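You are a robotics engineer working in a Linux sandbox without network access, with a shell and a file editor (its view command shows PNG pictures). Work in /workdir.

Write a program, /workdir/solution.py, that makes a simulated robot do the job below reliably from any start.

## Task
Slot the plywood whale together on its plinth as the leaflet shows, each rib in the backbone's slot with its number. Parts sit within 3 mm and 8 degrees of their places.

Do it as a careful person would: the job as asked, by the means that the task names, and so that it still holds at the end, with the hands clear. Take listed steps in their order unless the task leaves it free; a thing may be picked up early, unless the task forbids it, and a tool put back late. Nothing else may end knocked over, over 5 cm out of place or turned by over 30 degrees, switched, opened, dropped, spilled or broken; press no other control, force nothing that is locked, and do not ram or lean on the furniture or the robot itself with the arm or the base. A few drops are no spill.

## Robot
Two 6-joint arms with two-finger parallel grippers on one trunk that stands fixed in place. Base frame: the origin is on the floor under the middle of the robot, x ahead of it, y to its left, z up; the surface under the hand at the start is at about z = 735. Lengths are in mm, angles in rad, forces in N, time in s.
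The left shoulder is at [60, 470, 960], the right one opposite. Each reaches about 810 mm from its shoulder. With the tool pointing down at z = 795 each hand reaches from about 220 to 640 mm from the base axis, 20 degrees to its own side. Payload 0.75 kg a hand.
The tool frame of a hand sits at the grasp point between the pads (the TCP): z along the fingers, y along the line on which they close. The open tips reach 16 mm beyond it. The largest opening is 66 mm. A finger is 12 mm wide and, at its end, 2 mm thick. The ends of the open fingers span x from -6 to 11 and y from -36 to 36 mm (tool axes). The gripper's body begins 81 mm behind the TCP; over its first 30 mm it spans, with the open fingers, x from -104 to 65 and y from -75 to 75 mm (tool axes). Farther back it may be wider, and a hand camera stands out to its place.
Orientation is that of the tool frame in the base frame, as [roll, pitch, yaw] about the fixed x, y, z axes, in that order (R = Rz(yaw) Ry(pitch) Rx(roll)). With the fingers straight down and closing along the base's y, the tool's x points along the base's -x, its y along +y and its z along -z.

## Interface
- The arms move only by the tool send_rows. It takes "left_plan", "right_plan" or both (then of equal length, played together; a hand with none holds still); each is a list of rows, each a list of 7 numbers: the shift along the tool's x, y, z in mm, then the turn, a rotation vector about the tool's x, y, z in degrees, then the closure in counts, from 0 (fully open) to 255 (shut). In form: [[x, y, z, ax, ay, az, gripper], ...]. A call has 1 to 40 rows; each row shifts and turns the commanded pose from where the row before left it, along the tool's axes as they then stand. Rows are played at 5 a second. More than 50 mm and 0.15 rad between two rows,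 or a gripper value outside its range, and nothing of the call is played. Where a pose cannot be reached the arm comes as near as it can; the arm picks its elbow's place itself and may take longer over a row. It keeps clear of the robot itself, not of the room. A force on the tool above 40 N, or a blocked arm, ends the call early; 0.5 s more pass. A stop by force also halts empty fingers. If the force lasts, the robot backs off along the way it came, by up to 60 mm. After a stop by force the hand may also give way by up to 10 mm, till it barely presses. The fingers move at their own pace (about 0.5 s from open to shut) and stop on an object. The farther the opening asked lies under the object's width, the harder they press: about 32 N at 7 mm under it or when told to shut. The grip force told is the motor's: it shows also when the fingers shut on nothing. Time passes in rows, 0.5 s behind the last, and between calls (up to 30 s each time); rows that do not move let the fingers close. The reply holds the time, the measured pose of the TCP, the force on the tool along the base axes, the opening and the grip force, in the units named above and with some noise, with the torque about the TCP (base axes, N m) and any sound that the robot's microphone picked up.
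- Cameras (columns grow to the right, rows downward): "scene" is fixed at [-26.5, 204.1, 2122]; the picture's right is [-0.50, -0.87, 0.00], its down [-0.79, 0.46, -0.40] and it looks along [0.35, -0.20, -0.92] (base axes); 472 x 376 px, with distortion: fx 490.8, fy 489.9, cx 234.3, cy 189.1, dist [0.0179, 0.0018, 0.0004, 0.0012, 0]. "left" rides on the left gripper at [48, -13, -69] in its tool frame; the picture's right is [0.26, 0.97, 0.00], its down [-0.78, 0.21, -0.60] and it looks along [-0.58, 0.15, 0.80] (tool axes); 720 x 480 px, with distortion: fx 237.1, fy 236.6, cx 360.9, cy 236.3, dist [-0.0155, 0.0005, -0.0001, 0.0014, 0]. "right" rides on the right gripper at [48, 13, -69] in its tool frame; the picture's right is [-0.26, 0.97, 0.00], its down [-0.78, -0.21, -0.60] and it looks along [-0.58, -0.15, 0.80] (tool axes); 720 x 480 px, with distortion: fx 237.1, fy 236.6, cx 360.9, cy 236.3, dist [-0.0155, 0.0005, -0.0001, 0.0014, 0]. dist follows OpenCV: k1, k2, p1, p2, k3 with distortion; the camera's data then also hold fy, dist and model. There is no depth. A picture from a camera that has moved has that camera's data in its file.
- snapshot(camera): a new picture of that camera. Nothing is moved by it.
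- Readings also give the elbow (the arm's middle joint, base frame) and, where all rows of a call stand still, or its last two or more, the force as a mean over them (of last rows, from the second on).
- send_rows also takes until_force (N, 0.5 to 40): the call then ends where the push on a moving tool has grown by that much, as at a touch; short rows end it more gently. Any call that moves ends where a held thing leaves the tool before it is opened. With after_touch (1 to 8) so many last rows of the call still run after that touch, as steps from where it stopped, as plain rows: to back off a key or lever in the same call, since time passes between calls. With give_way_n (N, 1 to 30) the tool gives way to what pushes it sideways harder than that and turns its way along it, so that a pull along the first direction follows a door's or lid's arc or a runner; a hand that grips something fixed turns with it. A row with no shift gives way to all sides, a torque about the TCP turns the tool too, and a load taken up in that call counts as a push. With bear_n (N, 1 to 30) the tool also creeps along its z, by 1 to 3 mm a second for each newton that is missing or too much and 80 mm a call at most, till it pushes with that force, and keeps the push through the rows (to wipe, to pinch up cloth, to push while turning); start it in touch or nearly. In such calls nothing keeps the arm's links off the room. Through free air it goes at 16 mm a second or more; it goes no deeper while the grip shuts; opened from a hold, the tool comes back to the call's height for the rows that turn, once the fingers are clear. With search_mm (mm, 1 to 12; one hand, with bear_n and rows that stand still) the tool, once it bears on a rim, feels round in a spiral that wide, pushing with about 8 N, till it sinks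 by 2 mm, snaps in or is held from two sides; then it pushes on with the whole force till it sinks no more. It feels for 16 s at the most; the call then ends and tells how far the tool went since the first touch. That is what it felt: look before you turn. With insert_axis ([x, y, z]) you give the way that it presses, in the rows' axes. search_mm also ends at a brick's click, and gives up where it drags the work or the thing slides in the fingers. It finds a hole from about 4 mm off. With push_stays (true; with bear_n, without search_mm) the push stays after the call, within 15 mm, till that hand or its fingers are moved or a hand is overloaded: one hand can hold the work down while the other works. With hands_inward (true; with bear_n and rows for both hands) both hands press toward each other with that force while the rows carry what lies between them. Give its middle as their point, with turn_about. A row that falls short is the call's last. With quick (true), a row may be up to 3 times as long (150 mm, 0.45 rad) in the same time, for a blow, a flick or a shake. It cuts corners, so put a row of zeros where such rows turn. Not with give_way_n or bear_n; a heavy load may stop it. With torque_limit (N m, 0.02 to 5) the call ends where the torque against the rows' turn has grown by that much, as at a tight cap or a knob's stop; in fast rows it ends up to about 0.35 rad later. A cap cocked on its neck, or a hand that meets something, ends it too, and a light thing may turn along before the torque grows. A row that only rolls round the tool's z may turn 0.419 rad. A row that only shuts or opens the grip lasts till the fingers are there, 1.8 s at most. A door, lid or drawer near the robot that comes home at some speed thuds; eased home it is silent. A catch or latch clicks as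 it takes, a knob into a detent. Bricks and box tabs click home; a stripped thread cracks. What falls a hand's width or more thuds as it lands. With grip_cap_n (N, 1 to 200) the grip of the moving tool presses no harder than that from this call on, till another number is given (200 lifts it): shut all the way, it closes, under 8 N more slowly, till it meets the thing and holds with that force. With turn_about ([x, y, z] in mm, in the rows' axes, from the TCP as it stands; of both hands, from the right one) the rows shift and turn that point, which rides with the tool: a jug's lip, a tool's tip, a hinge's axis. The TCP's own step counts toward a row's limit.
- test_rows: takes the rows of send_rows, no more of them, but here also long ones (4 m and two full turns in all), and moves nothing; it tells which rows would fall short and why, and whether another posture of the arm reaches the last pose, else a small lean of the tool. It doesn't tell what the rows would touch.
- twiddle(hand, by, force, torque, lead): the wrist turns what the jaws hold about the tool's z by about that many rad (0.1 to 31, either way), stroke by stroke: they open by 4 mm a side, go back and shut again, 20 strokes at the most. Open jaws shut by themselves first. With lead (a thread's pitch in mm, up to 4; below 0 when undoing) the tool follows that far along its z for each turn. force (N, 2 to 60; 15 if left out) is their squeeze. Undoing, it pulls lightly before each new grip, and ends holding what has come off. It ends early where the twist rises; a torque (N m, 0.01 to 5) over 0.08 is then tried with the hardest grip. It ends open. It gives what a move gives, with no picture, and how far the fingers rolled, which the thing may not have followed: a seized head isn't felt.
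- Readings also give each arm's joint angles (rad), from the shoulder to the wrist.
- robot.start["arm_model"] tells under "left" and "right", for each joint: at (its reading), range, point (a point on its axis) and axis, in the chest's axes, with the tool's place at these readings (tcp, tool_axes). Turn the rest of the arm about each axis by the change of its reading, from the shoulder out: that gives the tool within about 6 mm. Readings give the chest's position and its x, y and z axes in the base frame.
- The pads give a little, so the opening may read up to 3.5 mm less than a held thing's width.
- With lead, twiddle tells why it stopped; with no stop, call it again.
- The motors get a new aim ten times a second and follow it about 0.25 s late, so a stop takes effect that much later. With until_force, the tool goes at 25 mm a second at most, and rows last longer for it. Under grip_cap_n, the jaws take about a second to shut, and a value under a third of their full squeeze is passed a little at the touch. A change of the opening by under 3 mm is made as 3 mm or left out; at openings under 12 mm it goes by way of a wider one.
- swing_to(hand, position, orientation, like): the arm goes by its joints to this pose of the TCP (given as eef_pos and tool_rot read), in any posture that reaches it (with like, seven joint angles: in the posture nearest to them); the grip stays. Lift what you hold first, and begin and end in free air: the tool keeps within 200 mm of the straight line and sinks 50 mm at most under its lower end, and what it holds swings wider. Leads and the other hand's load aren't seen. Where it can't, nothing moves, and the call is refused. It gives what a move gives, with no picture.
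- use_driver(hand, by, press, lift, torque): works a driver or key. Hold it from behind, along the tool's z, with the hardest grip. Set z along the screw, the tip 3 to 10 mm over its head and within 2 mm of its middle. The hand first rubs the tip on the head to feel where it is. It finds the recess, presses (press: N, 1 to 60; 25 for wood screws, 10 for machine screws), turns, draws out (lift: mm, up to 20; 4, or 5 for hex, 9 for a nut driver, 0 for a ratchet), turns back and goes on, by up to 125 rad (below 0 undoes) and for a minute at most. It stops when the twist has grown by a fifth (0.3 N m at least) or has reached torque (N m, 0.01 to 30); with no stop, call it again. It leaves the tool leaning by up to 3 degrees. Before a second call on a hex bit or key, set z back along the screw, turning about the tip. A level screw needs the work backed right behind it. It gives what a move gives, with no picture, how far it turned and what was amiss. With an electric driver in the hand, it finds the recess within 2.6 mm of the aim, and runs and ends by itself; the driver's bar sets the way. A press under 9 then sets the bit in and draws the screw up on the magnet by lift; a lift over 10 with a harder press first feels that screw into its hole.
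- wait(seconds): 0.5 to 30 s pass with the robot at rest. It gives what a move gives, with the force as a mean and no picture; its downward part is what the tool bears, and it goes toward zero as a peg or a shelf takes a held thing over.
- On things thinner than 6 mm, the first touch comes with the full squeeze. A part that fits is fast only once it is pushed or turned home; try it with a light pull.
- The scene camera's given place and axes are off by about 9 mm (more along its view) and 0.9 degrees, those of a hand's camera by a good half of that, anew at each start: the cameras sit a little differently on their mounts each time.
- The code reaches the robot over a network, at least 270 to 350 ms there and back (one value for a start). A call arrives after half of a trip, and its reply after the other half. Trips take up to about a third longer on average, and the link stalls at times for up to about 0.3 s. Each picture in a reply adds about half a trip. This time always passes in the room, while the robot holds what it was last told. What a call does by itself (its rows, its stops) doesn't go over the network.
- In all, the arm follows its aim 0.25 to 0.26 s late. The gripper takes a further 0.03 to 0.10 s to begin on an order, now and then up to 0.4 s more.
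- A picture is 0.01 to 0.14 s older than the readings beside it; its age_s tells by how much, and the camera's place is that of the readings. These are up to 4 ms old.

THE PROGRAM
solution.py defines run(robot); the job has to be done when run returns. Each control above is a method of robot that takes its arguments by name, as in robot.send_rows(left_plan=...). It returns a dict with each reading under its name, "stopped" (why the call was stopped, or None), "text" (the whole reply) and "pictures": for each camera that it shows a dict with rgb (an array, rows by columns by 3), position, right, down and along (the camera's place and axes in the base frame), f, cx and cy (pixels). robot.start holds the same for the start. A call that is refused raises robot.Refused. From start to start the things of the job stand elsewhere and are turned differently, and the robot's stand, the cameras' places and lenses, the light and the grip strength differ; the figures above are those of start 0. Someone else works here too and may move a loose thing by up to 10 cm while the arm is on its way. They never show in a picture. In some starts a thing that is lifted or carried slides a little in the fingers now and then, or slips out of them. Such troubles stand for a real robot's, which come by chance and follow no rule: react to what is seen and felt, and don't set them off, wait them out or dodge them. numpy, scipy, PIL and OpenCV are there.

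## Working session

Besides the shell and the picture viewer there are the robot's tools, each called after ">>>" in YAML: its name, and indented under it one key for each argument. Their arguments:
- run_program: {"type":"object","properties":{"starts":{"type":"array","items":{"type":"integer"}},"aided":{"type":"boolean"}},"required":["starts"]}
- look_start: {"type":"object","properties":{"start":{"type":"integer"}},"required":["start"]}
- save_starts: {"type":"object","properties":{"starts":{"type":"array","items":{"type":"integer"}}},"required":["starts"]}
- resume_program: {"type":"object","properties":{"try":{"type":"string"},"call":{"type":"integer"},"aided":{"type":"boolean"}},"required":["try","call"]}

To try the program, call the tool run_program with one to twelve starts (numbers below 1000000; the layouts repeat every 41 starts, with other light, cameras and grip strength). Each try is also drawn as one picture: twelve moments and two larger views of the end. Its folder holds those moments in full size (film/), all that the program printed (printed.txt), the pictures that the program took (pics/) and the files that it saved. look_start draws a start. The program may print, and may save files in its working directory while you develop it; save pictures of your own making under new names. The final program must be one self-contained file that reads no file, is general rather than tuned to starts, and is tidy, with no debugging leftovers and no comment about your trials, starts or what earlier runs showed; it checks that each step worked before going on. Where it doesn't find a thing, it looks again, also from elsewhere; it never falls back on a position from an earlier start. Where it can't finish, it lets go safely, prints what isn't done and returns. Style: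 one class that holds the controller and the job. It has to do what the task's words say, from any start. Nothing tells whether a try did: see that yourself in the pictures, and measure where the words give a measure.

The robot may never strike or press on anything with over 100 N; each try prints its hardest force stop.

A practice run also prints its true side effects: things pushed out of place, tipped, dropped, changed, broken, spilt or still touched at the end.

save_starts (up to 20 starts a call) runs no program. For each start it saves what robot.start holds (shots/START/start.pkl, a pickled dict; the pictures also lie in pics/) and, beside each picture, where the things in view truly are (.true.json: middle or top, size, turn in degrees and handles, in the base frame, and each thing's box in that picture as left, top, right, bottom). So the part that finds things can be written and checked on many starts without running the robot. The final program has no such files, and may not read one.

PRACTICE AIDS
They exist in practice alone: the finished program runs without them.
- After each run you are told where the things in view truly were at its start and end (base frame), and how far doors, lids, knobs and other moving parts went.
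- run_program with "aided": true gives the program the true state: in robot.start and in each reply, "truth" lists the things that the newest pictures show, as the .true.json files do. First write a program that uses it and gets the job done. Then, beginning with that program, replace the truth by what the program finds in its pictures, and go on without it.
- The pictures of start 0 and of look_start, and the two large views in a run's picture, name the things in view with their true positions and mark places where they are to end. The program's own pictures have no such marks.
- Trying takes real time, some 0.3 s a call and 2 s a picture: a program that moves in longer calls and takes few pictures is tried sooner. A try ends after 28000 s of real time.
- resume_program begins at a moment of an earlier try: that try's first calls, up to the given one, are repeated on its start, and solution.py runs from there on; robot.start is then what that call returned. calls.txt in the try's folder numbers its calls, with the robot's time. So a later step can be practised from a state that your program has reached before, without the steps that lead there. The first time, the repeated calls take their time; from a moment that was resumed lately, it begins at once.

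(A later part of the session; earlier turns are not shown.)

>>> run_program:
  starts: [24,65,27,87]

```text
start 24: the program ran to its end; ended at 1344 s after 636 calls; force stops 0; side effects: whale spine is still touched; picture: runs/044_start24/film.png
truly, at the start (base frame, mm): slotted plinth middle [427.0, 179.0, 745.0], turned 94.0 degrees; plywood leg middle [675.0, 538.0, 782.0], turned -85.0 degrees; plywood leg middle [573.0, -262.0, 782.0], turned -98.0 degrees; blue wave middle [406.0, 512.0, 757.0], turned -85.0 degrees; teal wave middle [359.0, -234.0, 757.0], turned -98.0 degrees; black name plate middle [305.0, -227.0, 756.0], turned -98.0 degrees; beige rib middle [465.0, 472.0, 772.0], turned -85.0 degrees; blue rib middle [518.0, 477.0, 776.0], turned -85.0 degrees; white flipper rib middle [568.0, 528.0, 779.0], turned -85.0 degrees; beige rib middle [626.0, 487.0, 780.0], turned -85.0 degrees; blue rib middle [617.0, 579.0, 779.0], turned -85.0 degrees; white rib middle [509.0, 569.0, 778.0], turned -85.0 degrees; beige rib middle [513.0, -301.0, 775.0], turned -98.0 degrees; blue rib middle [525.0, -210.0, 772.0], turned -98.0 degrees; white rib middle [472.0, -203.0, 769.0], turned -98.0 degrees; beige rib middle [406.0, -287.0, 766.0], turned -98.0 degrees
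truly, at the end (base frame, mm): slotted plinth middle [427.0, 179.0, 745.0], turned 94.0 degrees; plywood leg middle [433.0, 91.0, 786.0], turned -176.0 degrees; plywood leg middle [425.0, 211.0, 786.0], turned -176.0 degrees; blue wave middle [386.0, 98.0, 761.0], turned -86.0 degrees; teal wave middle [375.0, 254.0, 761.0], turned 94.0 degrees; black name plate middle [473.0, 242.0, 760.0], turned 94.0 degrees; beige rib middle [465.0, 472.0, 772.0], turned -85.0 degrees; blue rib middle [519.0, 477.0, 776.0], turned -85.0 degrees; white flipper rib middle [568.0, 528.0, 779.0], turned -85.0 degrees; beige rib middle [626.0, 487.0, 780.0], turned -85.0 degrees; blue rib middle [617.0, 579.0, 779.0], turned -85.0 degrees; white rib middle [510.0, 569.0, 778.0], turned -85.0 degrees; beige rib middle [508.0, -299.0, 775.0], turned -97.0 degrees; blue rib middle [519.0, -208.0, 772.0], turned -97.0 degrees; white rib middle [466.0, -201.0, 769.0], turned -97.0 degrees; beige rib middle [401.0, -286.0, 766.0], turned -97.0 degrees
Trying again: the name plate is not where it was
Trying again: the name plate is not where it was
Trying again: the teal wave is not where it was
Trying again: the left arm stopped short: stopped in row 4 (left hand): the held thing left the tool; the commanded pose is now the measured one
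Trying again: the left arm stopped short: out of reach
Trying again: the left arm stopped short: out of reach
Trying again: the left arm stopped short: out of reach
Trying again: the left hand finds no free way
Trying again: the left hand finds no free way
The left hand is not clear: the left hand finds no free way
Not in place: backbone, rib 1, rib 2, rib 3, rib 4, rib 5, rib 6, rib 7, rib 8, rib 9, rib 10, rib 11, rib 12, fluke, spout.

start 65: the program ran to its end; ended at 4220 s after 2270 calls; force stops 0; side effects: none; picture: runs/044_start65/film.png
truly, at the start (base frame, mm): slotted plinth middle [427.0, 179.0, 745.0], turned 94.0 degrees; plywood leg middle [675.0, 539.0, 782.0], turned -84.0 degrees; plywood leg middle [573.0, -262.0, 782.0], turned -98.0 degrees; blue wave middle [406.0, 513.0, 757.0], turned -84.0 degrees; teal wave middle [359.0, -234.0, 757.0], turned -98.0 degrees; black name plate middle [305.0, -227.0, 756.0], turned -98.0 degrees; beige rib middle [464.0, 472.0, 772.0], turned -84.0 degrees; blue rib middle [518.0, 477.0, 776.0], turned -84.0 degrees; white flipper rib middle [567.0, 528.0, 779.0], turned -84.0 degrees; beige rib middle [626.0, 488.0, 780.0], turned -84.0 degrees; blue rib middle [617.0, 579.0, 779.0], turned -84.0 degrees; white rib middle [509.0, 569.0, 778.0], turned -84.0 degrees; beige rib middle [513.0, -301.0, 775.0], turned -98.0 degrees; blue rib middle [525.0, -210.0, 772.0], turned -98.0 degrees; white rib middle [472.0, -202.0, 769.0], turned -98.0 degrees; beige rib middle [406.0, -287.0, 766.0], turned -98.0 degrees
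truly, at the end (base frame, mm): slotted plinth middle [427.0, 179.0, 745.0], turned 94.0 degrees; plywood leg middle [425.0, 211.0, 786.0], turned -176.0 degrees; blue wave middle [386.0, 98.0, 761.0], turned -86.0 degrees; teal wave middle [375.0, 254.0, 761.0], turned 94.0 degrees; black name plate middle [473.0, 243.0, 760.0], turned 94.0 degrees; beige rib middle [439.0, 32.0, 826.0], turned -175.0 degrees; blue rib middle [437.0, 56.0, 827.0], turned 4.0 degrees; white flipper rib middle [435.0, 79.0, 827.0], turned -175.0 degrees; beige rib middle [433.0, 103.0, 827.0], turned 4.0 degrees; blue rib middle [431.0, 127.0, 827.0], turned -176.0 degrees; white rib middle [429.0, 151.0, 827.0], turned 4.0 degrees; beige rib middle [427.0, 175.0, 827.0], turned 4.0 degrees; blue rib middle [426.0, 199.0, 826.0], turned 5.0 degrees; white rib middle [424.0, 223.0, 826.0], turned -175.0 degrees; beige rib middle [422.0, 247.0, 827.0], turned -176.0 degrees; blue rib middle [420.0, 271.0, 828.0], turned -175.0 degrees
Trying again: the rib 8 is not where it was
Trying again: the rib 8 is not where it was
Trying again: the rib 8 is not where it was
Trying again: the rib 8 is not where it was
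Trying again: the rib 8 is not where it was
The whale is built.

start 27: the program ran to its end; ended at 2892 s after 1658 calls; force stops 0; side effects: none; picture: runs/044_start27/film.png
truly, at the start (base frame, mm): slotted plinth middle [471.0, -46.0, 745.0], turned -86.0 degrees; plywood leg middle [649.0, 292.0, 782.0], turned -98.0 degrees; plywood leg middle [611.0, -410.0, 782.0], turned -76.0 degrees; blue wave middle [382.0, 329.0, 757.0], turned -98.0 degrees; teal wave middle [402.0, -464.0, 757.0], turned -76.0 degrees; black name plate middle [349.0, -477.0, 756.0], turned -76.0 degrees; beige rib middle [429.0, 276.0, 772.0], turned -98.0 degrees; blue rib middle [483.0, 269.0, 776.0], turned -98.0 degrees; white flipper rib middle [542.0, 307.0, 779.0], turned -98.0 degrees; beige rib middle [590.0, 254.0, 780.0], turned -98.0 degrees; blue rib middle [602.0, 345.0, 779.0], turned -98.0 degrees; white rib middle [495.0, 360.0, 778.0], turned -98.0 degrees; beige rib middle [570.0, -468.0, 775.0], turned -76.0 degrees; blue rib middle [547.0, -379.0, 772.0], turned -76.0 degrees; white rib middle [495.0, -392.0, 769.0], turned -76.0 degrees; beige rib middle [465.0, -495.0, 766.0], turned -76.0 degrees
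truly, at the end (base frame, mm): slotted plinth middle [471.0, -46.0, 745.0], turned -86.0 degrees; plywood leg middle [465.0, 42.0, 786.0], turned -176.0 degrees; plywood leg middle [474.0, -78.0, 786.0], turned 4.0 degrees; blue wave middle [513.0, 35.0, 761.0], turned 94.0 degrees; teal wave middle [524.0, -121.0, 761.0], turned -86.0 degrees; black name plate middle [426.0, -110.0, 760.0], turned -86.0 degrees; beige rib middle [461.0, 102.0, 826.0], turned 4.0 degrees; blue rib middle [463.0, 78.0, 827.0], turned 5.0 degrees; white flipper rib middle [465.0, 54.0, 827.0], turned 4.0 degrees; beige rib middle [467.0, 30.0, 827.0], turned 4.0 degrees; blue rib middle [468.0, 6.0, 827.0], turned 4.0 degrees; white rib middle [470.0, -18.0, 827.0], turned 4.0 degrees; beige rib middle [472.0, -42.0, 827.0], turned 4.0 degrees; blue rib middle [473.0, -65.0, 826.0], turned 4.0 degrees; white rib middle [475.0, -90.0, 826.0], turned -176.0 degrees; beige rib middle [477.0, -113.0, 827.0], turned -176.0 degrees
The whale is built.

start 87: the program ran to its end; ended at 3329 s after 1798 calls; force stops 0; side effects: none; picture: runs/044_start87/film.png
truly, at the start (base frame, mm): slotted plinth middle [494.0, 61.0, 745.0], turned -84.0 degrees; plywood leg middle [665.0, 424.0, 782.0], turned -80.0 degrees; plywood leg middle [709.0, -332.0, 782.0], turned -84.0 degrees; blue wave middle [399.0, 379.0, 757.0], turned -80.0 degrees; teal wave middle [494.0, -355.0, 757.0], turned -84.0 degrees; black name plate middle [440.0, -361.0, 756.0], turned -84.0 degrees; beige rib middle [460.0, 343.0, 772.0], turned -80.0 degrees; blue rib middle [513.0, 352.0, 776.0], turned -80.0 degrees; white flipper rib middle [559.0, 406.0, 779.0], turned -80.0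 degrees; beige rib middle [620.0, 370.0, 780.0], turned -80.0 degrees; blue rib middle [604.0, 461.0, 779.0], turned -80.0 degrees; white rib middle [498.0, 442.0, 778.0], turned -80.0 degrees; beige rib middle [660.0, -384.0, 775.0], turned -84.0 degrees; blue rib middle [650.0, -292.0, 772.0], turned -84.0 degrees; white rib middle [597.0, -298.0, 769.0], turned -84.0 degrees; beige rib middle [553.0, -395.0, 766.0], turned -84.0 degrees
truly, at the end (base frame, mm): slotted plinth middle [462.0, 63.0, 745.0], turned -86.0 degrees; plywood leg middle [456.0, 151.0, 786.0], turned -176.0 degrees; plywood leg middle [464.0, 31.0, 786.0], turned 4.0 degrees; blue wave middle [503.0, 145.0, 761.0], turned 94.0 degrees; teal wave middle [514.0, -11.0, 761.0], turned -86.0 degrees; black name plate middle [416.0, 0.0, 760.0], turned -86.0 degrees; beige rib middle [452.0, 211.0, 826.0], turned 5.0 degrees; blue rib middle [454.0, 187.0, 827.0], turned 4.0 degrees; white flipper rib middle [455.0, 163.0, 827.0], turned 4.0 degrees; beige rib middle [457.0, 139.0, 827.0], turned 4.0 degrees; blue rib middle [459.0, 115.0, 827.0], turned 4.0 degrees; white rib middle [460.0, 91.0, 827.0], turned 4.0 degrees; beige rib middle [462.0, 67.0, 827.0], turned 4.0 degrees; blue rib middle [464.0, 44.0, 826.0], turned 4.0 degrees; white rib middle [465.0, 19.0, 826.0], turned -175.0 degrees; beige rib middle [467.0, -5.0, 827.0], turned -176.0 degrees
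The whale is built.
```

```bash
cd /workdir && cat sm.sh lg.sh; ./sm.sh 044_start24 170 | head -90
```

```text
#!/bin/bash
# sm.sh RUN : one line per part
awk '/^=====/{if(l)print l; n=gsub(/\(.(left|right)/,"&"); s=$0; sub(/ \[.*/,"",s); l=s" x"n; tries=0} /> back_off/{tries++} /^   at/{l=l" "$2} /!!/{l=l" | "$0} /^   placed/{p=$0; gsub(/ +/," ",p); sub(/backbone.*/,"",p); l=l p} /steadying False/{l=l" NOSTEADY"} END{print l}' /workdir/runs/$1/log.txt | cut -c7-${2:-200}
#!/bin/bash
# lg.sh RUN FROM TO : log between two patterns, compact
awk "/$2/{p=1} p&&/$3/&&!/$2/{exit} p" /workdir/runs/$1/log.txt | sed -E 's/ +/ /g' | cut -c1-${4:-190}
name plate x2 | !! TROUBLE in grip Trouble the name plate is not where it was
name plate x2 | !! TROUBLE in grip Trouble the name plate is not where it was
name plate x2 16 5 1 placed [-0.1 0.02 0.15 -0.31 -0.74 0.3 ] 
teal wave x2 | !! TROUBLE in grip Trouble the teal wave is not where it was
teal wave x2 16 5 1 placed [-0.07 -0.03 0.17 0.32 0.17 -0.05] 
blue wave x1 16 5 1 placed [ 0.01 0.03 0.62 -0.3 -0.51 0.04] 
front leg x1 16 5 1 placed [ 0.09 0.01 -0.53 -0.08 -0.02 0.09] 
hind leg x2 16 5 placed [ 0.14 -0.08 -1.99 -0.23 1.12 -0.24] 
backbone x1 | !! TROUBLE in travel Trouble the left arm stopped short: stopped in row 4 (left hand): the held thing left the tool; the commanded pose is now the mea
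backbone x1 | !! TROUBLE in advance Trouble the left arm stopped short: out of reach | !! TROUBLE in back_off Trouble the left arm stopped short: out of reach | !! 
backbone x2 | !! TROUBLE in travel Trouble the left hand finds no free way
backbone x2 | !! TROUBLE in travel Trouble the left hand finds no free way | !! TROUBLE in travel Trouble the left hand finds no free way
```

View /workdir/runs/044_start24/film.png

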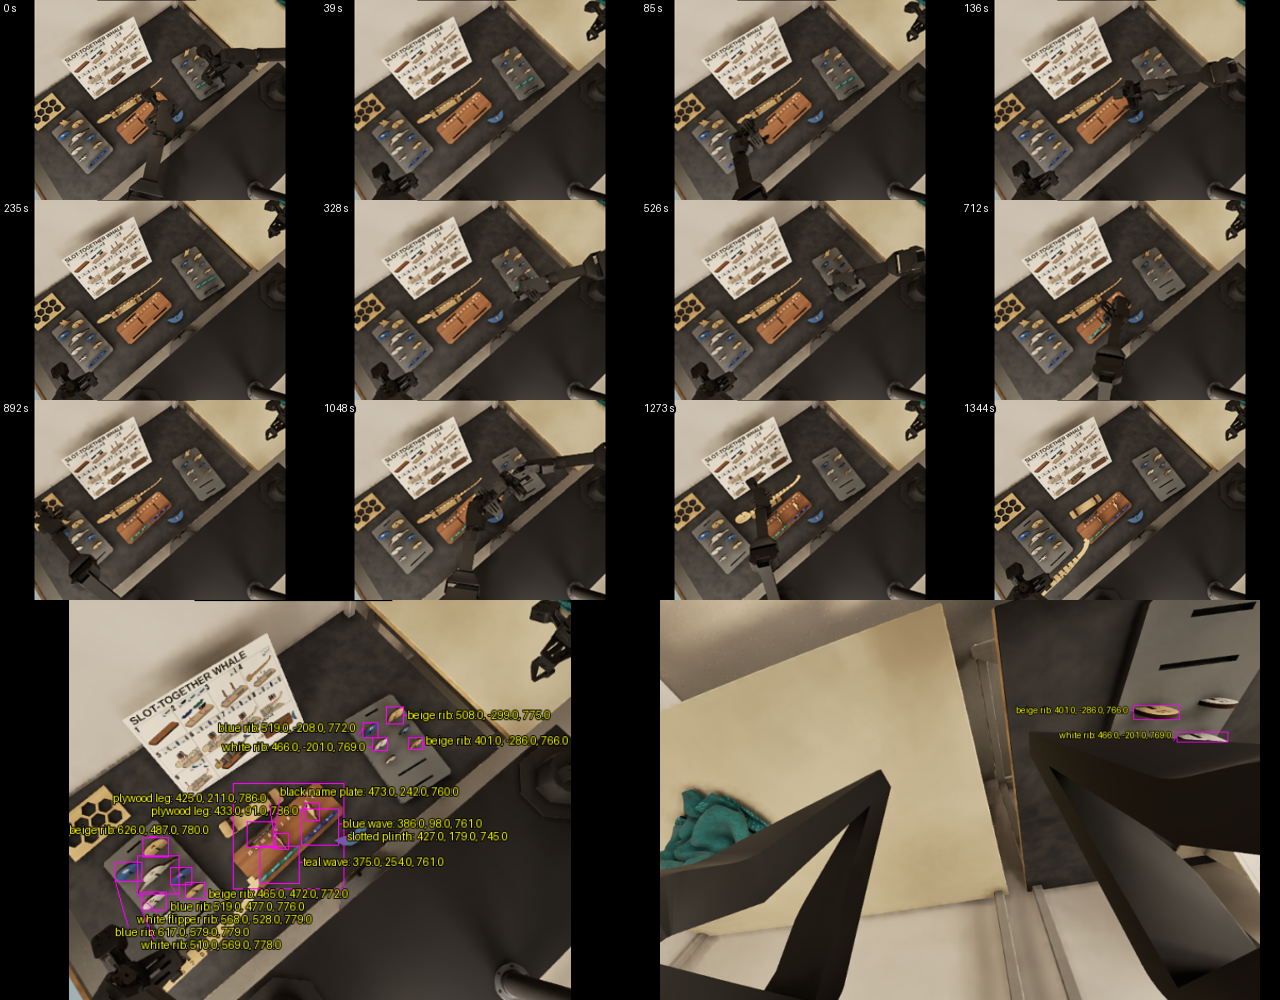

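```bash
cd /workdir && awk '/===== backbone/{p=1} p' runs/044_start24/log.txt | sed -E 's/ +/ /g; s/sag \[[^]]*\]//' | cut -c1-260 | grep -v "^ guess" | head -150 | tail -120
```

```text
l t 1182.4 at [544. 227.9 778.9] lag [ -1 -1 -12 10 8 -3]  F [-0.4, 0.6, 4.8] op 4.9 
 > back_off left 22 50
l t 1184.0 at [543.8 227.9 779.1] lag [-1 7 -2 7 6 0]  F [1.1, 0.0, 1.1] op 4.9 
 > advance left 6
l t 1185.7 at [543.6 228.1 781.9] lag [ 0 27 4 7 2 -3]  F [-0.8, 1.0, -5.1] op 4.9 
l t 1187.2 at [543.1 228.3 786.8] lag [-1 27 -6 8 -1 -4]  F [12.9, -6.7, -4.1] op 5.2 
l t 1188.6 at [543.1 228.3 790.9] lag [ 0 31 3 7 3 -5]  F [3.4, -1.3, -5.1] op 5.2 
l t 1190.1 at [543.5 227.8 795.3] lag [ 0 33 -15 6 6 -4]  F [12.7, -6.4, -3.9] op 5.2 
l t 1191.6 at [542.7 228.2 795.8] lag [ -1 33 -13 11 10 -6]  F [4.2, -1.7, -4.7] op 5.2 
l t 1193.2 at [542.8 228.2 797.3] lag [-1 30 7 10 -1 -6]  F [0.8, -1.1, -5.7] op 5.2 
l t 1194.8 at [543.5 227.9 800.9] lag [ 0 29 -12 7 7 -3]  F [9.6, -4.7, -4.8] op 5.2 
l t 1196.9 at [543.7 227.9 846.9] lag [-1 29 7 10 -2 -3]  F [1.2, -0.9, -5.8] op 5.2 
 reg 133 left camera rest:88/92 backbone:106/151 moved [-0.05 -2.12 0.15 -0.26 -0. -0.05]
 shares
 in hand [-0.27 -0.22 2.62 -0.11 -3.26 -0.09]
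 > set_in left backbone
 > travel left
l t 1200.5 at [531.8 234.5 981.7] lag [0 0 0 0 0 0]  F [8.7, -3.8, 2.8] op 0.0 stopped in row 4 (left hand): the held thing left the tool; the commanded pose is now the measured one 
!! TROUBLE in travel Trouble the left arm stopped short: stopped in row 4 (left hand): the held thing left the tool; the commanded pose is now the measured one
 > clear_hands
l t 1202.0 at [531.6 234.7 983.6] lag [ 0 0 -7 -2 7 -1]  F [5.5, -2.9, 3.0] op 14.0 
 > survey_again
 > travel left
l t 1207.8 at [ 300.5 558.5 1000.1] lag [ -4 4 -3 14 6 -15]  F [6.1, 2.2, 1.8] op 14.0 
found again plinth 0.88 [0. 0. 0. 0. 0. 0.]
found again block 0.91 [-6.22 -3.01 0. 0. 0. -1.5 ]
found again left rack 0.75 [-3.2 -0. 0. 0. 0. 0. ]
found again right rack 0.79 [ 3.36 0. -0. 0. 0. 0. ]
 > install backbone
 > find_part backbone
 > travel left 66
l t 1214.8 at [468.7 172.8 941.1] lag [ 3 -14 11 2 10 -6]  F [-8.0, 5.2, -0.9] op 65.5 
 reg 135 left camera plinth:141/141 frontleg:30/38 nameplate:28/28 hindleg:61/66 rest:55/75 leftrack:83/96 rib1:59/59 spout:2/2 rib2:47/56 rib6:45/45 rib3:69/70 rib4:18/22 rib5:33/34 rightrack:23/25 moved [ 1.51 -0.81 -0.28 0.05 -0.21 0.17]
 reg 135 left camera backbone:92/382 moved [-1.03 3.47 2.7 -1.71 -2.39 2.41]
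 reg 135 left camera backbone:8/237 moved [ 0. 1.01 -0.68 0.13 0.26 1.19]
 reg 135 left camera backbone:61/401 moved [-0. 2.28 -0.98 -0.06 -0.94 3.12]
 reg 135 left camera backbone:145/375 moved [-4.3 2.83 5.3 -6.53 1.75 -1.43]
 reg 135 left camera backbone:137/390 moved [ -0.8 -0.15 5.31 -11.38 -2.45 -0.58]
 reg 135 left camera backbone:93/410 moved [-0.39 2.7 3.66 -2.56 -1.18 1.98]
 reg 135 left camera backbone:11/211 moved [-2.61 -0.06 -2.12 -1.65 2.48 1.07]
 reg 135 left camera backbone:8/189 moved [-0.75 0.78 -3.47 -0.89 3.25 0.87]
 reg 135 left camera backbone:12/184 moved [ 2.07 1.23 -2.88 -0.77 2.12 0.7 ]
 reg 135 left camera backbone:0/47 moved [ 1.89 0.56 1.43 -0.07 -0.79 0.82]
 reg 135 left camera backbone:2/41 moved [ 2.82 3.82 3.72 0.6 -4.96 4.95]
 reg 135 left camera backbone:283/329 moved [ 2.4 8.58 -0.95 -21.49 4.03 -0.67]
 reg 135 left camera backbone:49/330 moved [ 5.61 -0.27 1.45 -0.26 -2.05 0.16]
 reg 135 left camera backbone:53/263 moved [ -1. 4.33 -0.23 -10.46 -12.4 8.56]
 reg 135 left camera backbone:282/330 moved [ 1.22 8.64 -18.86 -21.52 4.03 -0.67]
 > travel left 66
l t 1229.3 at [496.4 207.4 934.6] lag [ 4 6 0 -2 2 5]  F [2.6, -1.9, -0.8] op 65.5 
 reg 136 left camera plinth:128/129 bluewave:27/36 frontleg:65/95 nameplate:7/33 hindleg:10/12 rest:60/63 fluke:10/15 leftrack:15/32 rightrack:33/33 moved [-0.69 0.31 0.46 0.05 0.06 -0.02]
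 reg 136 left camera backbone:70/347 moved [-0.63 0.97 0.31 0.75 -1.57 0.74]
 reg 136 left camera backbone:2/192 moved [ 0.04 -0.25 -0.23 -0.87 0.01 0.54]
 reg 136 left camera backbone:350/387 moved [ 0.07 0.68 -0.32 1.03 -0.2 0.01]
 reg 136 left camera backbone:191/393 moved [-4.66 7.38 4.17 -2.88 1.47 0.04]
 reg 136 left camera backbone:153/394 moved [-3.48 6.15 5.57 -3.67 2.46 0.9 ]
 reg 136 left camera backbone:127/396 moved [-3.08 2.48 7.52 -7.81 2.49 1.33]
 reg 136 left camera backbone:7/214 moved [-0.46 -0.36 -0.73 -1.43 1.64 0.22]
 reg 136 left camera backbone:4/213 moved [ 0.74 -0.1 3.1 -1.58 -3.98 0.41]
 reg 136 left camera backbone:2/205 moved [ 4.33 0.34 1.68 -0.33 -3.52 0.56]
 reg 136 left camera backbone:62/228 moved [-0.7 -1.33 7.85 -0.54 1.06 -1.17]
 reg 136 left camera backbone:76/224 moved [ 0.42 2.32 7.42 14.62 -2.16 6.66]
 reg 136 left camera backbone:347/385 moved [ 0.07 0.68 -0.3 1.04 -0.21 0.01]
 reg 136 left camera backbone:345/382 moved [ 0.08 7.33 -17.02 1.04 -0.22 0.01]
===== backbone [('left', array([ -52. , -3.51, 33.02, -113.44, 113.44, 25.15]), 41.7)]
 > pick left backbone
 > travel left 43.900000000000006
l t 1247.0 at [541.8 219.6 892.5] lag [ 3 -7 1 5 9 -6]  F [-11.3, 5.1, -0.1] op 44.7 
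 > grip left backbone
 reg 137 left camera backbone:512/544 moved [-0.49 0.1 -0.73 -0.14 0.22 0.13]
 shares
 > advance left 15
l t 1249.4 at [546.6 220.2 881.6] lag [ 0 -17 3 5 1 -9]  F [2.5, -0.4, 2.8] op 44.7 
l t 1251.2 at [546.8 221. 863.2] lag [ 2 -14 3 -1 1 1]  F [-4.2, 1.2, 1.4] op 44.7 
l t 1252.8 at [547.2 220.2 848.4] lag [ 2 -10 -8 2 8 2]  F [2.0, -2.0, 2.7] op 44.7 
l t 1254.3 at [548.5 220.4 833.6] lag [ 3 -8 -9 4 10 -1]  F [-1.1, -0.6, 1.8] op 44.7 
 reg 138 left camera backbone:588/627 moved [-0.05 0.26 0.13 0.11 -0.02 -0.06]
 shares
 > advance left 7
l t 1256.6 at [548.6 220. 829.2] lag [ 4 -11 -8 3 10 0]  F [0.9, -1.1, 2.4] op 44.7 
l t 1258.1 at [548.5 220.5 821.6] lag [ 4 -11 -1 4 3 -2]  F [3.3, -1.3, 1.8] op 44.7 
l t 1259.6 at [550.2 220.1 818. ] lag [ 4 -9 -5 0 3 3]  F [1.9, -1.7, 2.0] op 44.7 
 reg 139 left camera backbone:572/617 moved [ 0.22 -0.27 -0.12 0.1 0.04 -0. ]
 shares
 > advance left 4
l t 1261.8 at [549.5 220.8 814.2] lag [ 3 -10 10 0 0 5]  F [-10.1, 5.3, 1.2] op 44.7 
l t 1263.3 at [549.9 220.8 812.7] lag [ 3 -10 6 1 7 2]  F [-9.7, 4.1, 2.3] op 44.7 
l t 1264.8 at [550.6 220.3 810.4] lag [ 2 -12 -4 3 6 -1]  F [2.2, -1.1, 3.0] op 44.7 
 reg 140 left camera backbone:551/598 moved [-0.08 -0. -0.04 0.04 0.04 -0.01]
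 shares
 > advance left 3
l t 1267.0 at [549.8 221.3 808.5] lag [ 3 -10 5 -1 9 2]  F [-6.1, 2.2, 2.5] op 44.7 
l t 1268.5 at [550.6 220.5 807.6] lag [ 3 -13 -2 1 6 1]  F [1.7, -1.2, 2.3] op 44.7 
l t 1270.1 at [550.7 220.4 805.6] lag [ 3 -9 -11 2 15 -1]  F [1.5, -0.6, 3.3] op 44.7 
l t 1271.7 at [549.9 221. 802.6] lag [ 4 -10 -4 0 11 1]  F [-4.4, 0.7, 2.0] op 44.7 
 grip miss [ 1.06 0.36 1.59 -0.36 0.01 0.06]
l t 1273.3 at [550.6 220.9 802.2] lag [ 2 -9 -3 3 5 -2]  F [1.0, -1.1, 3.8] op 40.6 
 > back_off left 22 50
l t 1274.8 at [549.9 221.3 802.2] lag [3 4 2 0 7 2]  F [0.8, -0.8, -1.2] op 40.6 
 > advance left 6
l t 1276.6 at [550.3 221.1 806.6] lag [ 3 21 5 1 7 3]  F [-1.5, 0.7, -4.4] op 40.6 
l t 1278.1 at [549.8 221.3 811. ] lag [ 3 21 -3 1 5 4]  F [12.4, -7.1, -4.8] op 40.6 
l t 1279.6 at [552.3 220.5 820.2] lag [ 2 20 0 0 6 5]  F [10.5, -5.0, -3.9] op 40.6 
l t 1281.1 at [550.7 221.4 822.1] lag [ 2 21 -3 -2 -2 7]  F [12.9, -7.0, -3.9] op 40.6 
l t 1282.7 at [550.1 221.4 824.6] lag [ 2 18 5 0 9 -1]  F [0.8, -0.2, -4.9] op 40.6 
l t 1284.8 at [549.7 222. 872.9] lag [ 2 22 7 -1 10 3]  F [1.1, -1.1, -4.9] op 40.6 
 reg 141 left camera backbone:586/615 moved [ 0.11 0.95 0.34 0.1 -0.33 -0.05]
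 shares
 in hand [-1.16 0.08 -1.66 0.32 0.06 -0.09]
 > set_in left backbone
 > travel left
l t 1297.5 at [429.8 129.7 941.9] lag [ 1 -7 -1 -4 1 6]  F [4.1, -1.9, 2.0] op 40.6 
 reg 142 left camera plinth:86/89 bluewave:45/53 frontleg:88/105 tealwave:23/56 hindleg:42/62 backbone:55/447 moved [ 0.08 0.02 0.4 -0.01 -0.01 -0.05]
 reg 142 left camera plinth:86/89 bluewave:45/53 frontleg:89/105 tealwave:23/56 hindleg:42/64 backbone:92/413 moved [ 0.08 0.02 0.4 -0.01 -0.01 -0.05]
 reg 142 left camera plinth:86/89 bluewave:45/53 frontleg:89/105 tealwave:23/56 hindleg:42/64 backbone:53/387 moved [ 0.08 0.02 0.4 -0.01 -0.01 -0.05]
 shares backbone:0.13/447
 in hand [-1.15 0.07 -1.67 0.31 0.05 -0.09]
 > advance left 14
l t 1300.2 at [430. 129.8 930.2] lag [ 4 -4 -4 -9 10 7]  F [-12.1, 7.7, -2.3] op 40.6 
l t 1301.8 at [430.9 130. 910.1] lag [ 1 11 -7 -5 5 3]  F [5.2, -3.2, -0.6] op 40.6 
```

```bash
cd /workdir && export OMP_NUM_THREADS=1 && awk '/reg 142/{p=1} p' runs/044_start24/log.txt | sed -E 's/ +/ /g; s/sag \[[^]]*\]//' | cut -c1-230 | grep -v "^ guess" | sed -n '8,60p'; cat vw.py; python vw.py 044_start24 133 135 136 141 142 143
```

```text
l t 1301.8 at [430.9 130. 910.1] lag [ 1 11 -7 -5 5 3]  F [5.2, -3.2, -0.6] op 40.6 
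l t 1303.3 at [431.2 128.7 902.1] lag [ 0 24 -16 -6 8 9]  F [12.6, -10.0, -0.7] op 40.6 
l t 1305.1 at [428.9 130.2 884.5] lag [ 0 8 -1 -2 0 4]  F [-0.1, 0.5, -2.2] op 40.6 
 reg 143 left camera plinth:72/80 bluewave:28/49 frontleg:112/142 tealwave:20/57 hindleg:104/133 backbone:64/484 moved [-0.27 0.44 -0.11 -0.02 -0.01 0.1 ]
 reg 143 left camera plinth:72/80 bluewave:28/49 frontleg:111/142 tealwave:20/57 hindleg:104/131 backbone:77/441 moved [-0.27 0.45 -0.11 -0.02 -0.01 0.1 ]
 reg 143 left camera plinth:72/80 bluewave:21/30 frontleg:104/124 tealwave:17/54 hindleg:104/121 backbone:379/386 moved [-0.26 0.44 -0.12 -0.02 -0. 0.1 ]
 shares
 in hand [-5.67 -0.49 0.02 -5.35 30.67 -6.44]
 > advance left 6
l t 1308.1 at [407.4 145.9 878.5] lag [0 0 0 0 0 0]  F [-20.1, 10.2, -2.1] op 40.6 ['left hand out of reach, approached as far as the arm can: row 5 (row 5: joint 5 at its end (1 is at the shoulder); short by 4.0 mm and 0.087 rad)
!! TROUBLE in advance Trouble the left arm stopped short: out of reach
 > clear_hands
 > back_off left 30 50
l t 1309.6 at [407. 145.8 877.2] lag [ 0 24 -3 -1 5 1]  F [10.9, -7.7, -4.5] op 40.6 
 > advance left 6
l t 1311.1 at [407.5 144.5 884.7] lag [ 1 25 8 -2 -5 -7]  F [11.6, -8.6, -5.4] op 40.6 
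l t 1312.7 at [406.9 144.8 886. ] lag [ 1 27 11 0 -10 -6]  F [6.1, -5.1, -7.6] op 40.6 
l t 1314.2 at [407.4 145. 895.1] lag [ -1 11 33 -4 -22 -15]  F [11.2, -8.5, -5.3] op 40.6 
l t 1315.7 at [406. 145.9 897.1] lag [ 2 21 12 -5 -7 -11]  F [13.5, -9.7, -4.8] op 40.6 
l t 1317.2 at [405.1 146.5 897.2] lag [ 0 -30 92 -23 -53 -38]  F [12.8, -9.6, -3.9] op 40.6 
l t 1318.7 at [405.1 146.7 897.5] lag [ 0 -29 98 -27 -58 -43]  F [6.8, -4.8, -6.3] op 40.6 
l t 1320.3 at [405.3 146.7 898.5] lag [ -1 -30 97 -24 -57 -41]  F [5.1, -4.7, -5.8] op 40.6 
l t 1321.8 at [405. 146.7 900.6] lag [ 0 -31 94 -24 -53 -39]  F [-1.8, 0.2, -6.0] op 40.6 
l t 1323.3 at [404.7 147. 901.1] lag [ -1 -35 106 -26 -60 -45]  F [-4.2, -0.2, -6.9] op 40.6 
l t 1324.8 at [405.2 146.6 903.2] lag [ 0 -35 101 -27 -59 -45]  F [12.5, -8.6, -5.0] op 40.6 
l t 1326.3 at [405.2 146.7 903.5] lag [ -1 -36 107 -28 -64 -47]  F [7.0, -5.8, -5.7] op 40.6 
l t 1327.9 at [404.8 146.6 904. ] lag [ -1 -37 111 -28 -66 -46]  F [1.6, -3.0, -6.5] op 40.6 
l t 1329.4 at [404.7 146.4 904.7] lag [ -1 -41 116 -29 -70 -47]  F [-4.5, 0.6, -7.6] op 40.6 
l t 1330.5 at [404.8 146.4 905.1] lag [0 0 0 0 0 0]  F [-4.5, 0.4, -6.2] op 40.6 ['left hand out of reach, approached as far as the arm can: row 1 (row 1: joint 5 at its end (1 is at the shoulder); short by 13.0 mm and 0.0 rad)']
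!! TROUBLE in back_off Trouble the left arm stopped short: out of reach
 > clear_hands
 > survey_again
 > travel left
l t 1331.7 at [405. 145.9 911.2] lag [0 0 0 0 0 0]  F [10.7, -8.0, -5.4] op 40.6 ['left hand out of reach, approached as far as the arm can: row 1 (row 1: joint 5 at its end (1 is at the shoulder); short by 8.0 mm and 0.0 rad)']
!! TROUBLE in travel Trouble the left arm stopped short: out of reach
 > clear_hands
 > survey_again
 > travel left
l t 1339.6 at [ 301.9 566.1 1011.3] lag [-37 22 -57 24 60 -56]  F [6.3, 3.0, 1.5] op 40.6 
found again plinth 0.85 [ 0. 0. 0. 0. 0. -0.]
found again block 0.91 [-3.04 -6.17 0. 0. 0. 1.5 ]
found again left rack 0.76 [-3.2 0. 0. 0. 0. 0. ]
found again right rack 0.79 [3.36 0. 0. 0. 0. 0. ]
 > install backbone
===== backbone [('left', array([-52.95, -6.62, 28.35, -85.68, 99.13, 45.39]), 41.7), ('right', array([-169.96, 0. , 23.53, 0. , 105. , 0. ]), 6.0)]
 > hand_over right backbone
 > travel left
!! TROUBLE in travel Trouble the left hand finds no free way
 > clear_hands
 > survey_again
found again plinth 0.85 [ 0. 0. 0. 0. 0. -0.]
found again block 0.91 [-3.09 -6.18 0. 0. 0. 0. ]
found again left rack 0.76 [-3.2 0. 0. 0. 0. 0. ]
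"""python vw.py RUN N N N ... : model edges over dumped views -> v/w.png"""
from dev import *
def over(v,zoom=1,only=None,plain=False):
    eye=inv(v.where[v.eye]); names=[n for n in v.where if n in SHAPES and n not in('leaflet','trunk')]
    bodies=[(SHAPES[n],eye@v.where[n]) for n in names]; k=len(bodies)
    for h in HANDS: bodies+=[(s,eye@v.where[h]@p) for s,p in (jaws(v.opening[h],"mask") if h in v.eye else hand_solids(v.opening[h]))]
    s=edge_samples(v,bodies,range(k),3)
    if plain: s.pixel=s.pixel[:0]
    im=draw(v,s,zoom,flip='scene' not in v.eye); cv2.putText(im,str(v.n),(6,22),0,.7,(255,255,0),2); return im
if __name__=='__main__':
    a=sys.argv[2:]; z=1
    if a[0][0]=='z': z=float(a.pop(0)[1:])
    ims=[over(LV(sys.argv[1],int(n.rstrip('p'))),z,plain=n.endswith('p')) for n in a]
    h,w=max(i.shape[0] for i in ims),max(i.shape[1] for i in ims)
    ims=[cv2.copyMakeBorder(i,0,h-i.shape[0],0,w-i.shape[1],0) for i in ims]
    save('w',tile(ims,min(len(ims),2)))
```

View /workdir/v/w.png

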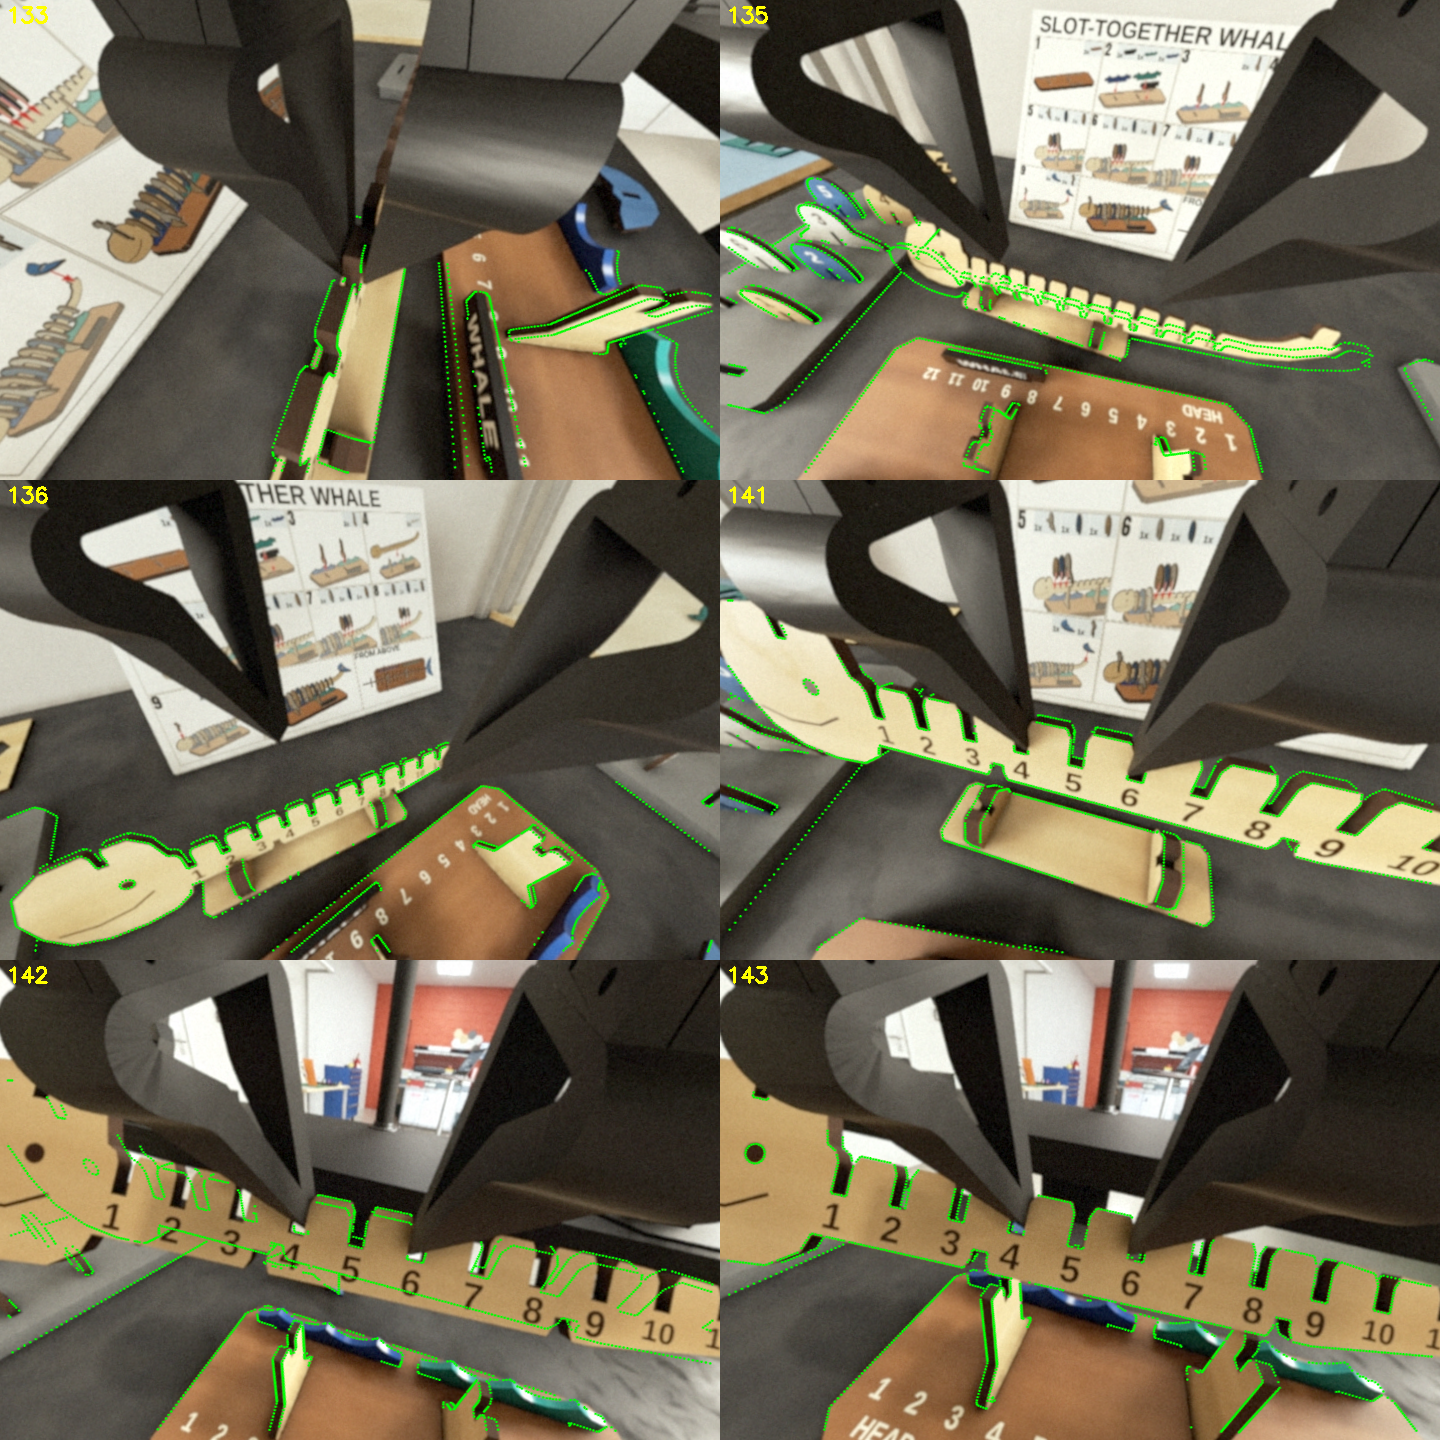

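```bash
cd /workdir && export OMP_NUM_THREADS=1 && awk '/locate right rack/{p=1} p&&/===== blue/{exit} p' runs/044_start24/log.txt | sed -E 's/ +/ /g; s/sag \[[^]]*\]//' | cut -c1-230 | grep -v "^ guess" | grep -v "^[lr] t\|> advance\|shares$" | awk '!/reg [0-9]+ right camera (nameplate|tealwave):[0-9\/]+ moved/' | head -90
```

```text
 > locate right rack
 > travel right 66
 reg 22 right camera rightrack:8/153 nameplate:0/11 tealwave:0/74 rib10:3/23 rib12:0/17 rib11:12/17 rib9:0/27 rib7:1/30 rib8:0/32 hindleg:0/42 moved [-2.26 -7.84 -0.26 -0.02 -0.03 -0.37]
 reg 22 right camera rightrack:147/147 tealwave:18/35 rib10:13/22 rib12:9/15 rib11:12/22 rib9:22/22 rib7:41/43 rib8:24/27 hindleg:36/44 moved [ 0.67 0.61 -0.17 -0.08 0. -0.23]
locate right rack [0.06 0.85] [ 68.89 -79.02 0. 0. 0. -12. ]
 reg 22 right camera rightrack:7/147 nameplate:0/17 tealwave:0/36 rib10:0/21 rib12:8/15 rib11:0/17 rib9:4/24 rib7:0/38 rib8:0/25 hindleg:2/19 moved [-1.86 6.76 -0.04 0.05 0.01 -0.81]
 reg 22 right camera rightrack:11/147 nameplate:0/27 tealwave:0/37 rib10:0/18 rib12:12/14 rib11:0/19 rib9:7/22 rib8:0/17 moved [ 1.86 -1.65 -0.27 0.09 0.03 1.14]
locate right rack [0.07 0.11] [17.24 61.03 0. 0. 0. -9.5 ]
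 > travel right 66
 reg 23 right camera rightrack:175/175 nameplate:1/1 tealwave:34/64 rib10:26/27 rib12:19/19 rib11:27/27 rib9:32/32 rib7:37/40 rib8:27/29 hindleg:34/36 moved [-0.6 0.34 0.86 0.03 0.09 -0.05]
 reg 23 right camera rightrack:176/176 nameplate:1/1 tealwave:34/64 rib10:25/26 rib12:19/19 rib11:27/27 rib9:32/32 rib7:37/40 rib8:27/29 hindleg:34/36 moved [-0.61 0.25 0.83 0.02 0.09 -0.04]
locate right rack [0.91 0.91] [-0. 1.5 0. 0. 0. -0. ]
 reg 23 right camera rightrack:169/169 nameplate:9/27 tealwave:2/36 rib10:2/29 rib12:4/19 rib11:9/20 rib9:29/33 rib7:6/47 rib8:8/47 moved [ 0.56 1.16 1. -0.21 -0.11 -0.06]
 reg 23 right camera rightrack:65/104 nameplate:4/34 tealwave:35/64 rib10:2/8 moved [-0.79 0.88 0.72 0.01 -0.1 -0.02]
locate right rack [0.56 0.51] [ 1.5 160.5 -0. 0. 0. -0. ]
 > locate block
 > travel right
 > travel left 66
 reg 24 left camera fluke:0/41 moved [ 0.47 2.06 0.01 -0. 0. -0.22]
 reg 24 left camera fluke:15/17 moved [-0.85 2.12 0.15 0.01 -0.02 0.71]
locate block [0.09 0.83] [ 97.36 51.47 0. 0. 0. -13.5 ]
 reg 24 left camera fluke:0/36 moved [ 2.88 -1.19 0.02 0. 0. -0.06]
 reg 24 left camera fluke:4/27 moved [-0.28 0.8 -0.02 0. -0.01 -0.41]
locate block [0.1 0.24] [-94.56 -48.34 0. 0. 0. -40. ]
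 > travel left 66
 reg 25 left camera fluke:44/46 moved [ 1.17 0.25 0.4 0.07 -0.05 0.81]
 reg 25 left camera fluke:42/44 moved [ 0.54 0.06 0.29 0.05 -0.02 0.37]
locate block [0.92 0.92] [ 1.58 -1.41 0. 0. 0. 3. ]
 reg 25 left camera fluke:16/44 moved [-1.4 3.49 -0.04 0. -0. 0.03]
 reg 25 left camera fluke:13/44 moved [ 0.56 0.12 0.04 -0.02 0. 0.29]
locate block [0.4 0.34] [ -1.13 3.33 0. 0. 0. -16.5 ]
found plinth 0.85 [ 6.18 -30.88 0. 0. 0. -0. ]
found rest 0.85 [-0.01 3.6 0. 0. 0. 1.5 ]
found block 0.91 [ 0.05 -2.99 0. 0. 0. 1.5 ]
found left rack 0.8 [-6.38 0. -0. 0. 0. 0. ]
found right rack 0.8 [ 3.36 -0. 0. 0. 0. 0. ]
 > install name plate
===== name plate [('right', array([ -3.5 , 0. , 26.06, 173.87, 0. , 46.59]), 6.0), ('left', array([ 37.07, 0. , 27.07, -166.3 , -0. , 68.88]), 6.0)]
 > pick right name plate
 > travel left
 > travel right 17.0
 > grip right name plate
 reg 26 right camera nameplate:15/38 rightrack:134/134 tealwave:31/41 rib10:58/59 rib11:33/47 rib7:68/72 hindleg:27/30 moved [-0.91 -0.54 -0.42 -0.1 0.13 0.17]
 reg 26 right camera nameplate:15/38 rightrack:134/134 tealwave:31/41 rib10:56/56 rib11:33/47 rib7:68/72 hindleg:27/30 moved [-0.9 -0.55 -0.43 -0.16 0.13 0.17]
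 reg 26 right camera nameplate:34/42 rightrack:134/134 tealwave:31/42 rib10:56/57 rib11:33/47 rib7:69/72 hindleg:27/30 moved [-0.97 -0.13 -0.27 -4.86 0.09 0.17]
 reg 27 right camera nameplate:30/66 rightrack:146/148 tealwave:51/64 rib10:110/114 rib11:22/27 rib8:1/3 moved [ 0.15 0.04 0.09 -0.03 -0.07 -0.13]
 reg 27 right camera nameplate:31/64 rightrack:146/148 tealwave:51/64 rib10:110/114 rib11:22/27 rib8:1/3 moved [ 0.18 0.05 0.12 -0.08 -0.05 -0.13]
 reg 27 right camera nameplate:37/65 rightrack:137/138 tealwave:50/63 rib10:110/114 rib11:22/27 rib8:1/3 moved [ 0.12 -0.02 0.13 0.45 0.24 -0.77]
 shares nameplate:0.47/66
 reg 28 right camera nameplate:16/70 rightrack:118/120 tealwave:61/80 rib10:75/76 rib11:0/1 moved [ 0.14 -0.18 -0.12 0.1 -0.01 -0.14]
 reg 28 right camera nameplate:20/69 rightrack:118/120 tealwave:61/80 rib10:76/77 rib11:0/1 moved [ 0.11 -0.2 -0.07 0.54 -0. -0.13]
 reg 28 right camera nameplate:20/70 rightrack:113/115 tealwave:61/80 rib10:76/77 rib11:0/1 moved [ 0.19 -0.22 -0.09 0.68 0.04 -0.14]
 shares nameplate:0.26/70
!! TROUBLE in grip Trouble the name plate is not where it was
 > clear_hands
 > back_off right 30 50
 > survey_again
 > travel right
found again plinth 0.85 [-0. 0. 0. 0. 0. 0.]
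found again rest 0.86 [-0. 0. 0. 0. 0. -0.]
found again block 0.92 [0. 0. 0. 0. 0. 0.]
found again left rack 0.8 [-3.19 0. 0. 0. 0. 0. ]
found again right rack 0.8 [-0. 0. 0. 0. 0. -0.]
 > install name plate
 > find_part name plate
 > travel right 66
 reg 30 right camera plinth:121/121 fluke:76/81 rightrack:176/177 tealwave:42/44 rib10:19/20 rib12:20/20 rib11:13/15 rib9:23/25 rib7:18/21 rib8:13/18 hindleg:21/21 moved [ 0.04 -2.55 -2.34 -0.13 0.39 -0.15]
 reg 30 right camera moved [ 0. 0. 0. -0. 0. -0.]
 reg 30 right camera moved [-0. -0. 0. -0. 0. -0.]
 reg 30 right camera moved [-0. 0. 0. -0. 0. -0.]
 reg 30 right camera moved [ 0. -0. 0. -0. 0. -0.]
 > travel right 66
 reg 31 right camera plinth:69/70 rest:7/13 backbone:50/52 leftrack:10/10 rib4:2/2 frontleg:1/1 rightrack:181/183 tealwave:47/48 rib10:22/24 rib12:18/18 rib11:2/2 rib9:26/27 rib8:12/15 hindleg:13/13 moved [-1.47 -0.6 -0.14 0.04 -0
 reg 31 right camera moved [-0. -0. -0. 0. -0. 0.]
 reg 31 right camera moved [ 0.81 0.08 -1.34 0.22 -3.08 -0.06]
 > travel right 66
 reg 32 right camera plinth:184/184 rest:8/9 backbone:46/52 fluke:32/36 leftrack:24/30 bluewave:3/4 rib1:6/6 spout:3/3 rib2:1/5 rib6:3/3 rib3:2/2 rib4:1/1 rib5:1/1 frontleg:2/2 rightrack:255/255 tealwave:36/55 rib10:43/46 rib12:24
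===== name plate [('right', array([-31. , 0. , 21.73, 173.87, 0. , 46.59]), 6.0), ('left', array([ 7.07, 0. , 27.07, -166.3 , -0. , 68.88]), 6.0)]
 > pick right name plate
 > travel right 24.0
 > grip right name plate
 shares nameplate:0.59/45
 shares nameplate:0.45/63
 shares nameplate:0.39/68
 shares nameplate:0.26/72
!! TROUBLE in grip Trouble the name plate is not where it was
 > clear_hands
 > back_off right 30 50
 > survey_again
 > travel right
```

```bash
cd /workdir && export OMP_NUM_THREADS=1 && grep -n "TROUBLE" -B3 runs/044_start24/log.txt | grep -o "reg [0-9]* .\{60\}" | head; grep -n "TROUBLE" -B2 runs/044_start65/log.txt | grep -o "reg [0-9]* .\{100\}"; python vw.py 044_start24 26 26p 27 27p 28 28p
```

```text
reg 28 right camera nameplate:20/69 rightrack:118/120 tealwave:61/8
reg 28 right camera nameplate:20/70 rightrack:113/115 tealwave:61/8
reg 36 right camera nameplate:28/60 moved [ 0.05 -0.92  0.12  3.65 
reg 36 right camera nameplate:21/65 moved [-0.53 -5.16  1.    4.   
reg 62 right camera tealwave:23/98 rightrack:119/123 rib10:144/150 
reg 62 right camera tealwave:23/96 rightrack:119/123 rib10:144/151 
reg 404 left camera rib8:12/58 backbone:150/203 fluke:94/94 rib2:7/7 rib6:128/135 rib3:84/93 rib4:101/150 ri
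reg 411 left camera rib8:13/54 backbone:157/199 fluke:97/97 rib2:9/12 rib6:116/126 rib3:96/103 rib4:99/147 r
reg 418 left camera rib8:21/58 backbone:151/200 fluke:95/95 rib2:8/8 rib6:125/130 rib3:89/99 rib4:102/148 ri
reg 425 left camera rib8:10/58 backbone:147/200 fluke:94/94 rib2:7/9 rib6:130/138 rib3:78/86 rib4:97/145 rib
reg 432 left camera rib8:14/62 backbone:152/202 fluke:98/98 rib2:6/7 rib6:119/129 rib3:79/89 rib4:103/151 ri
```

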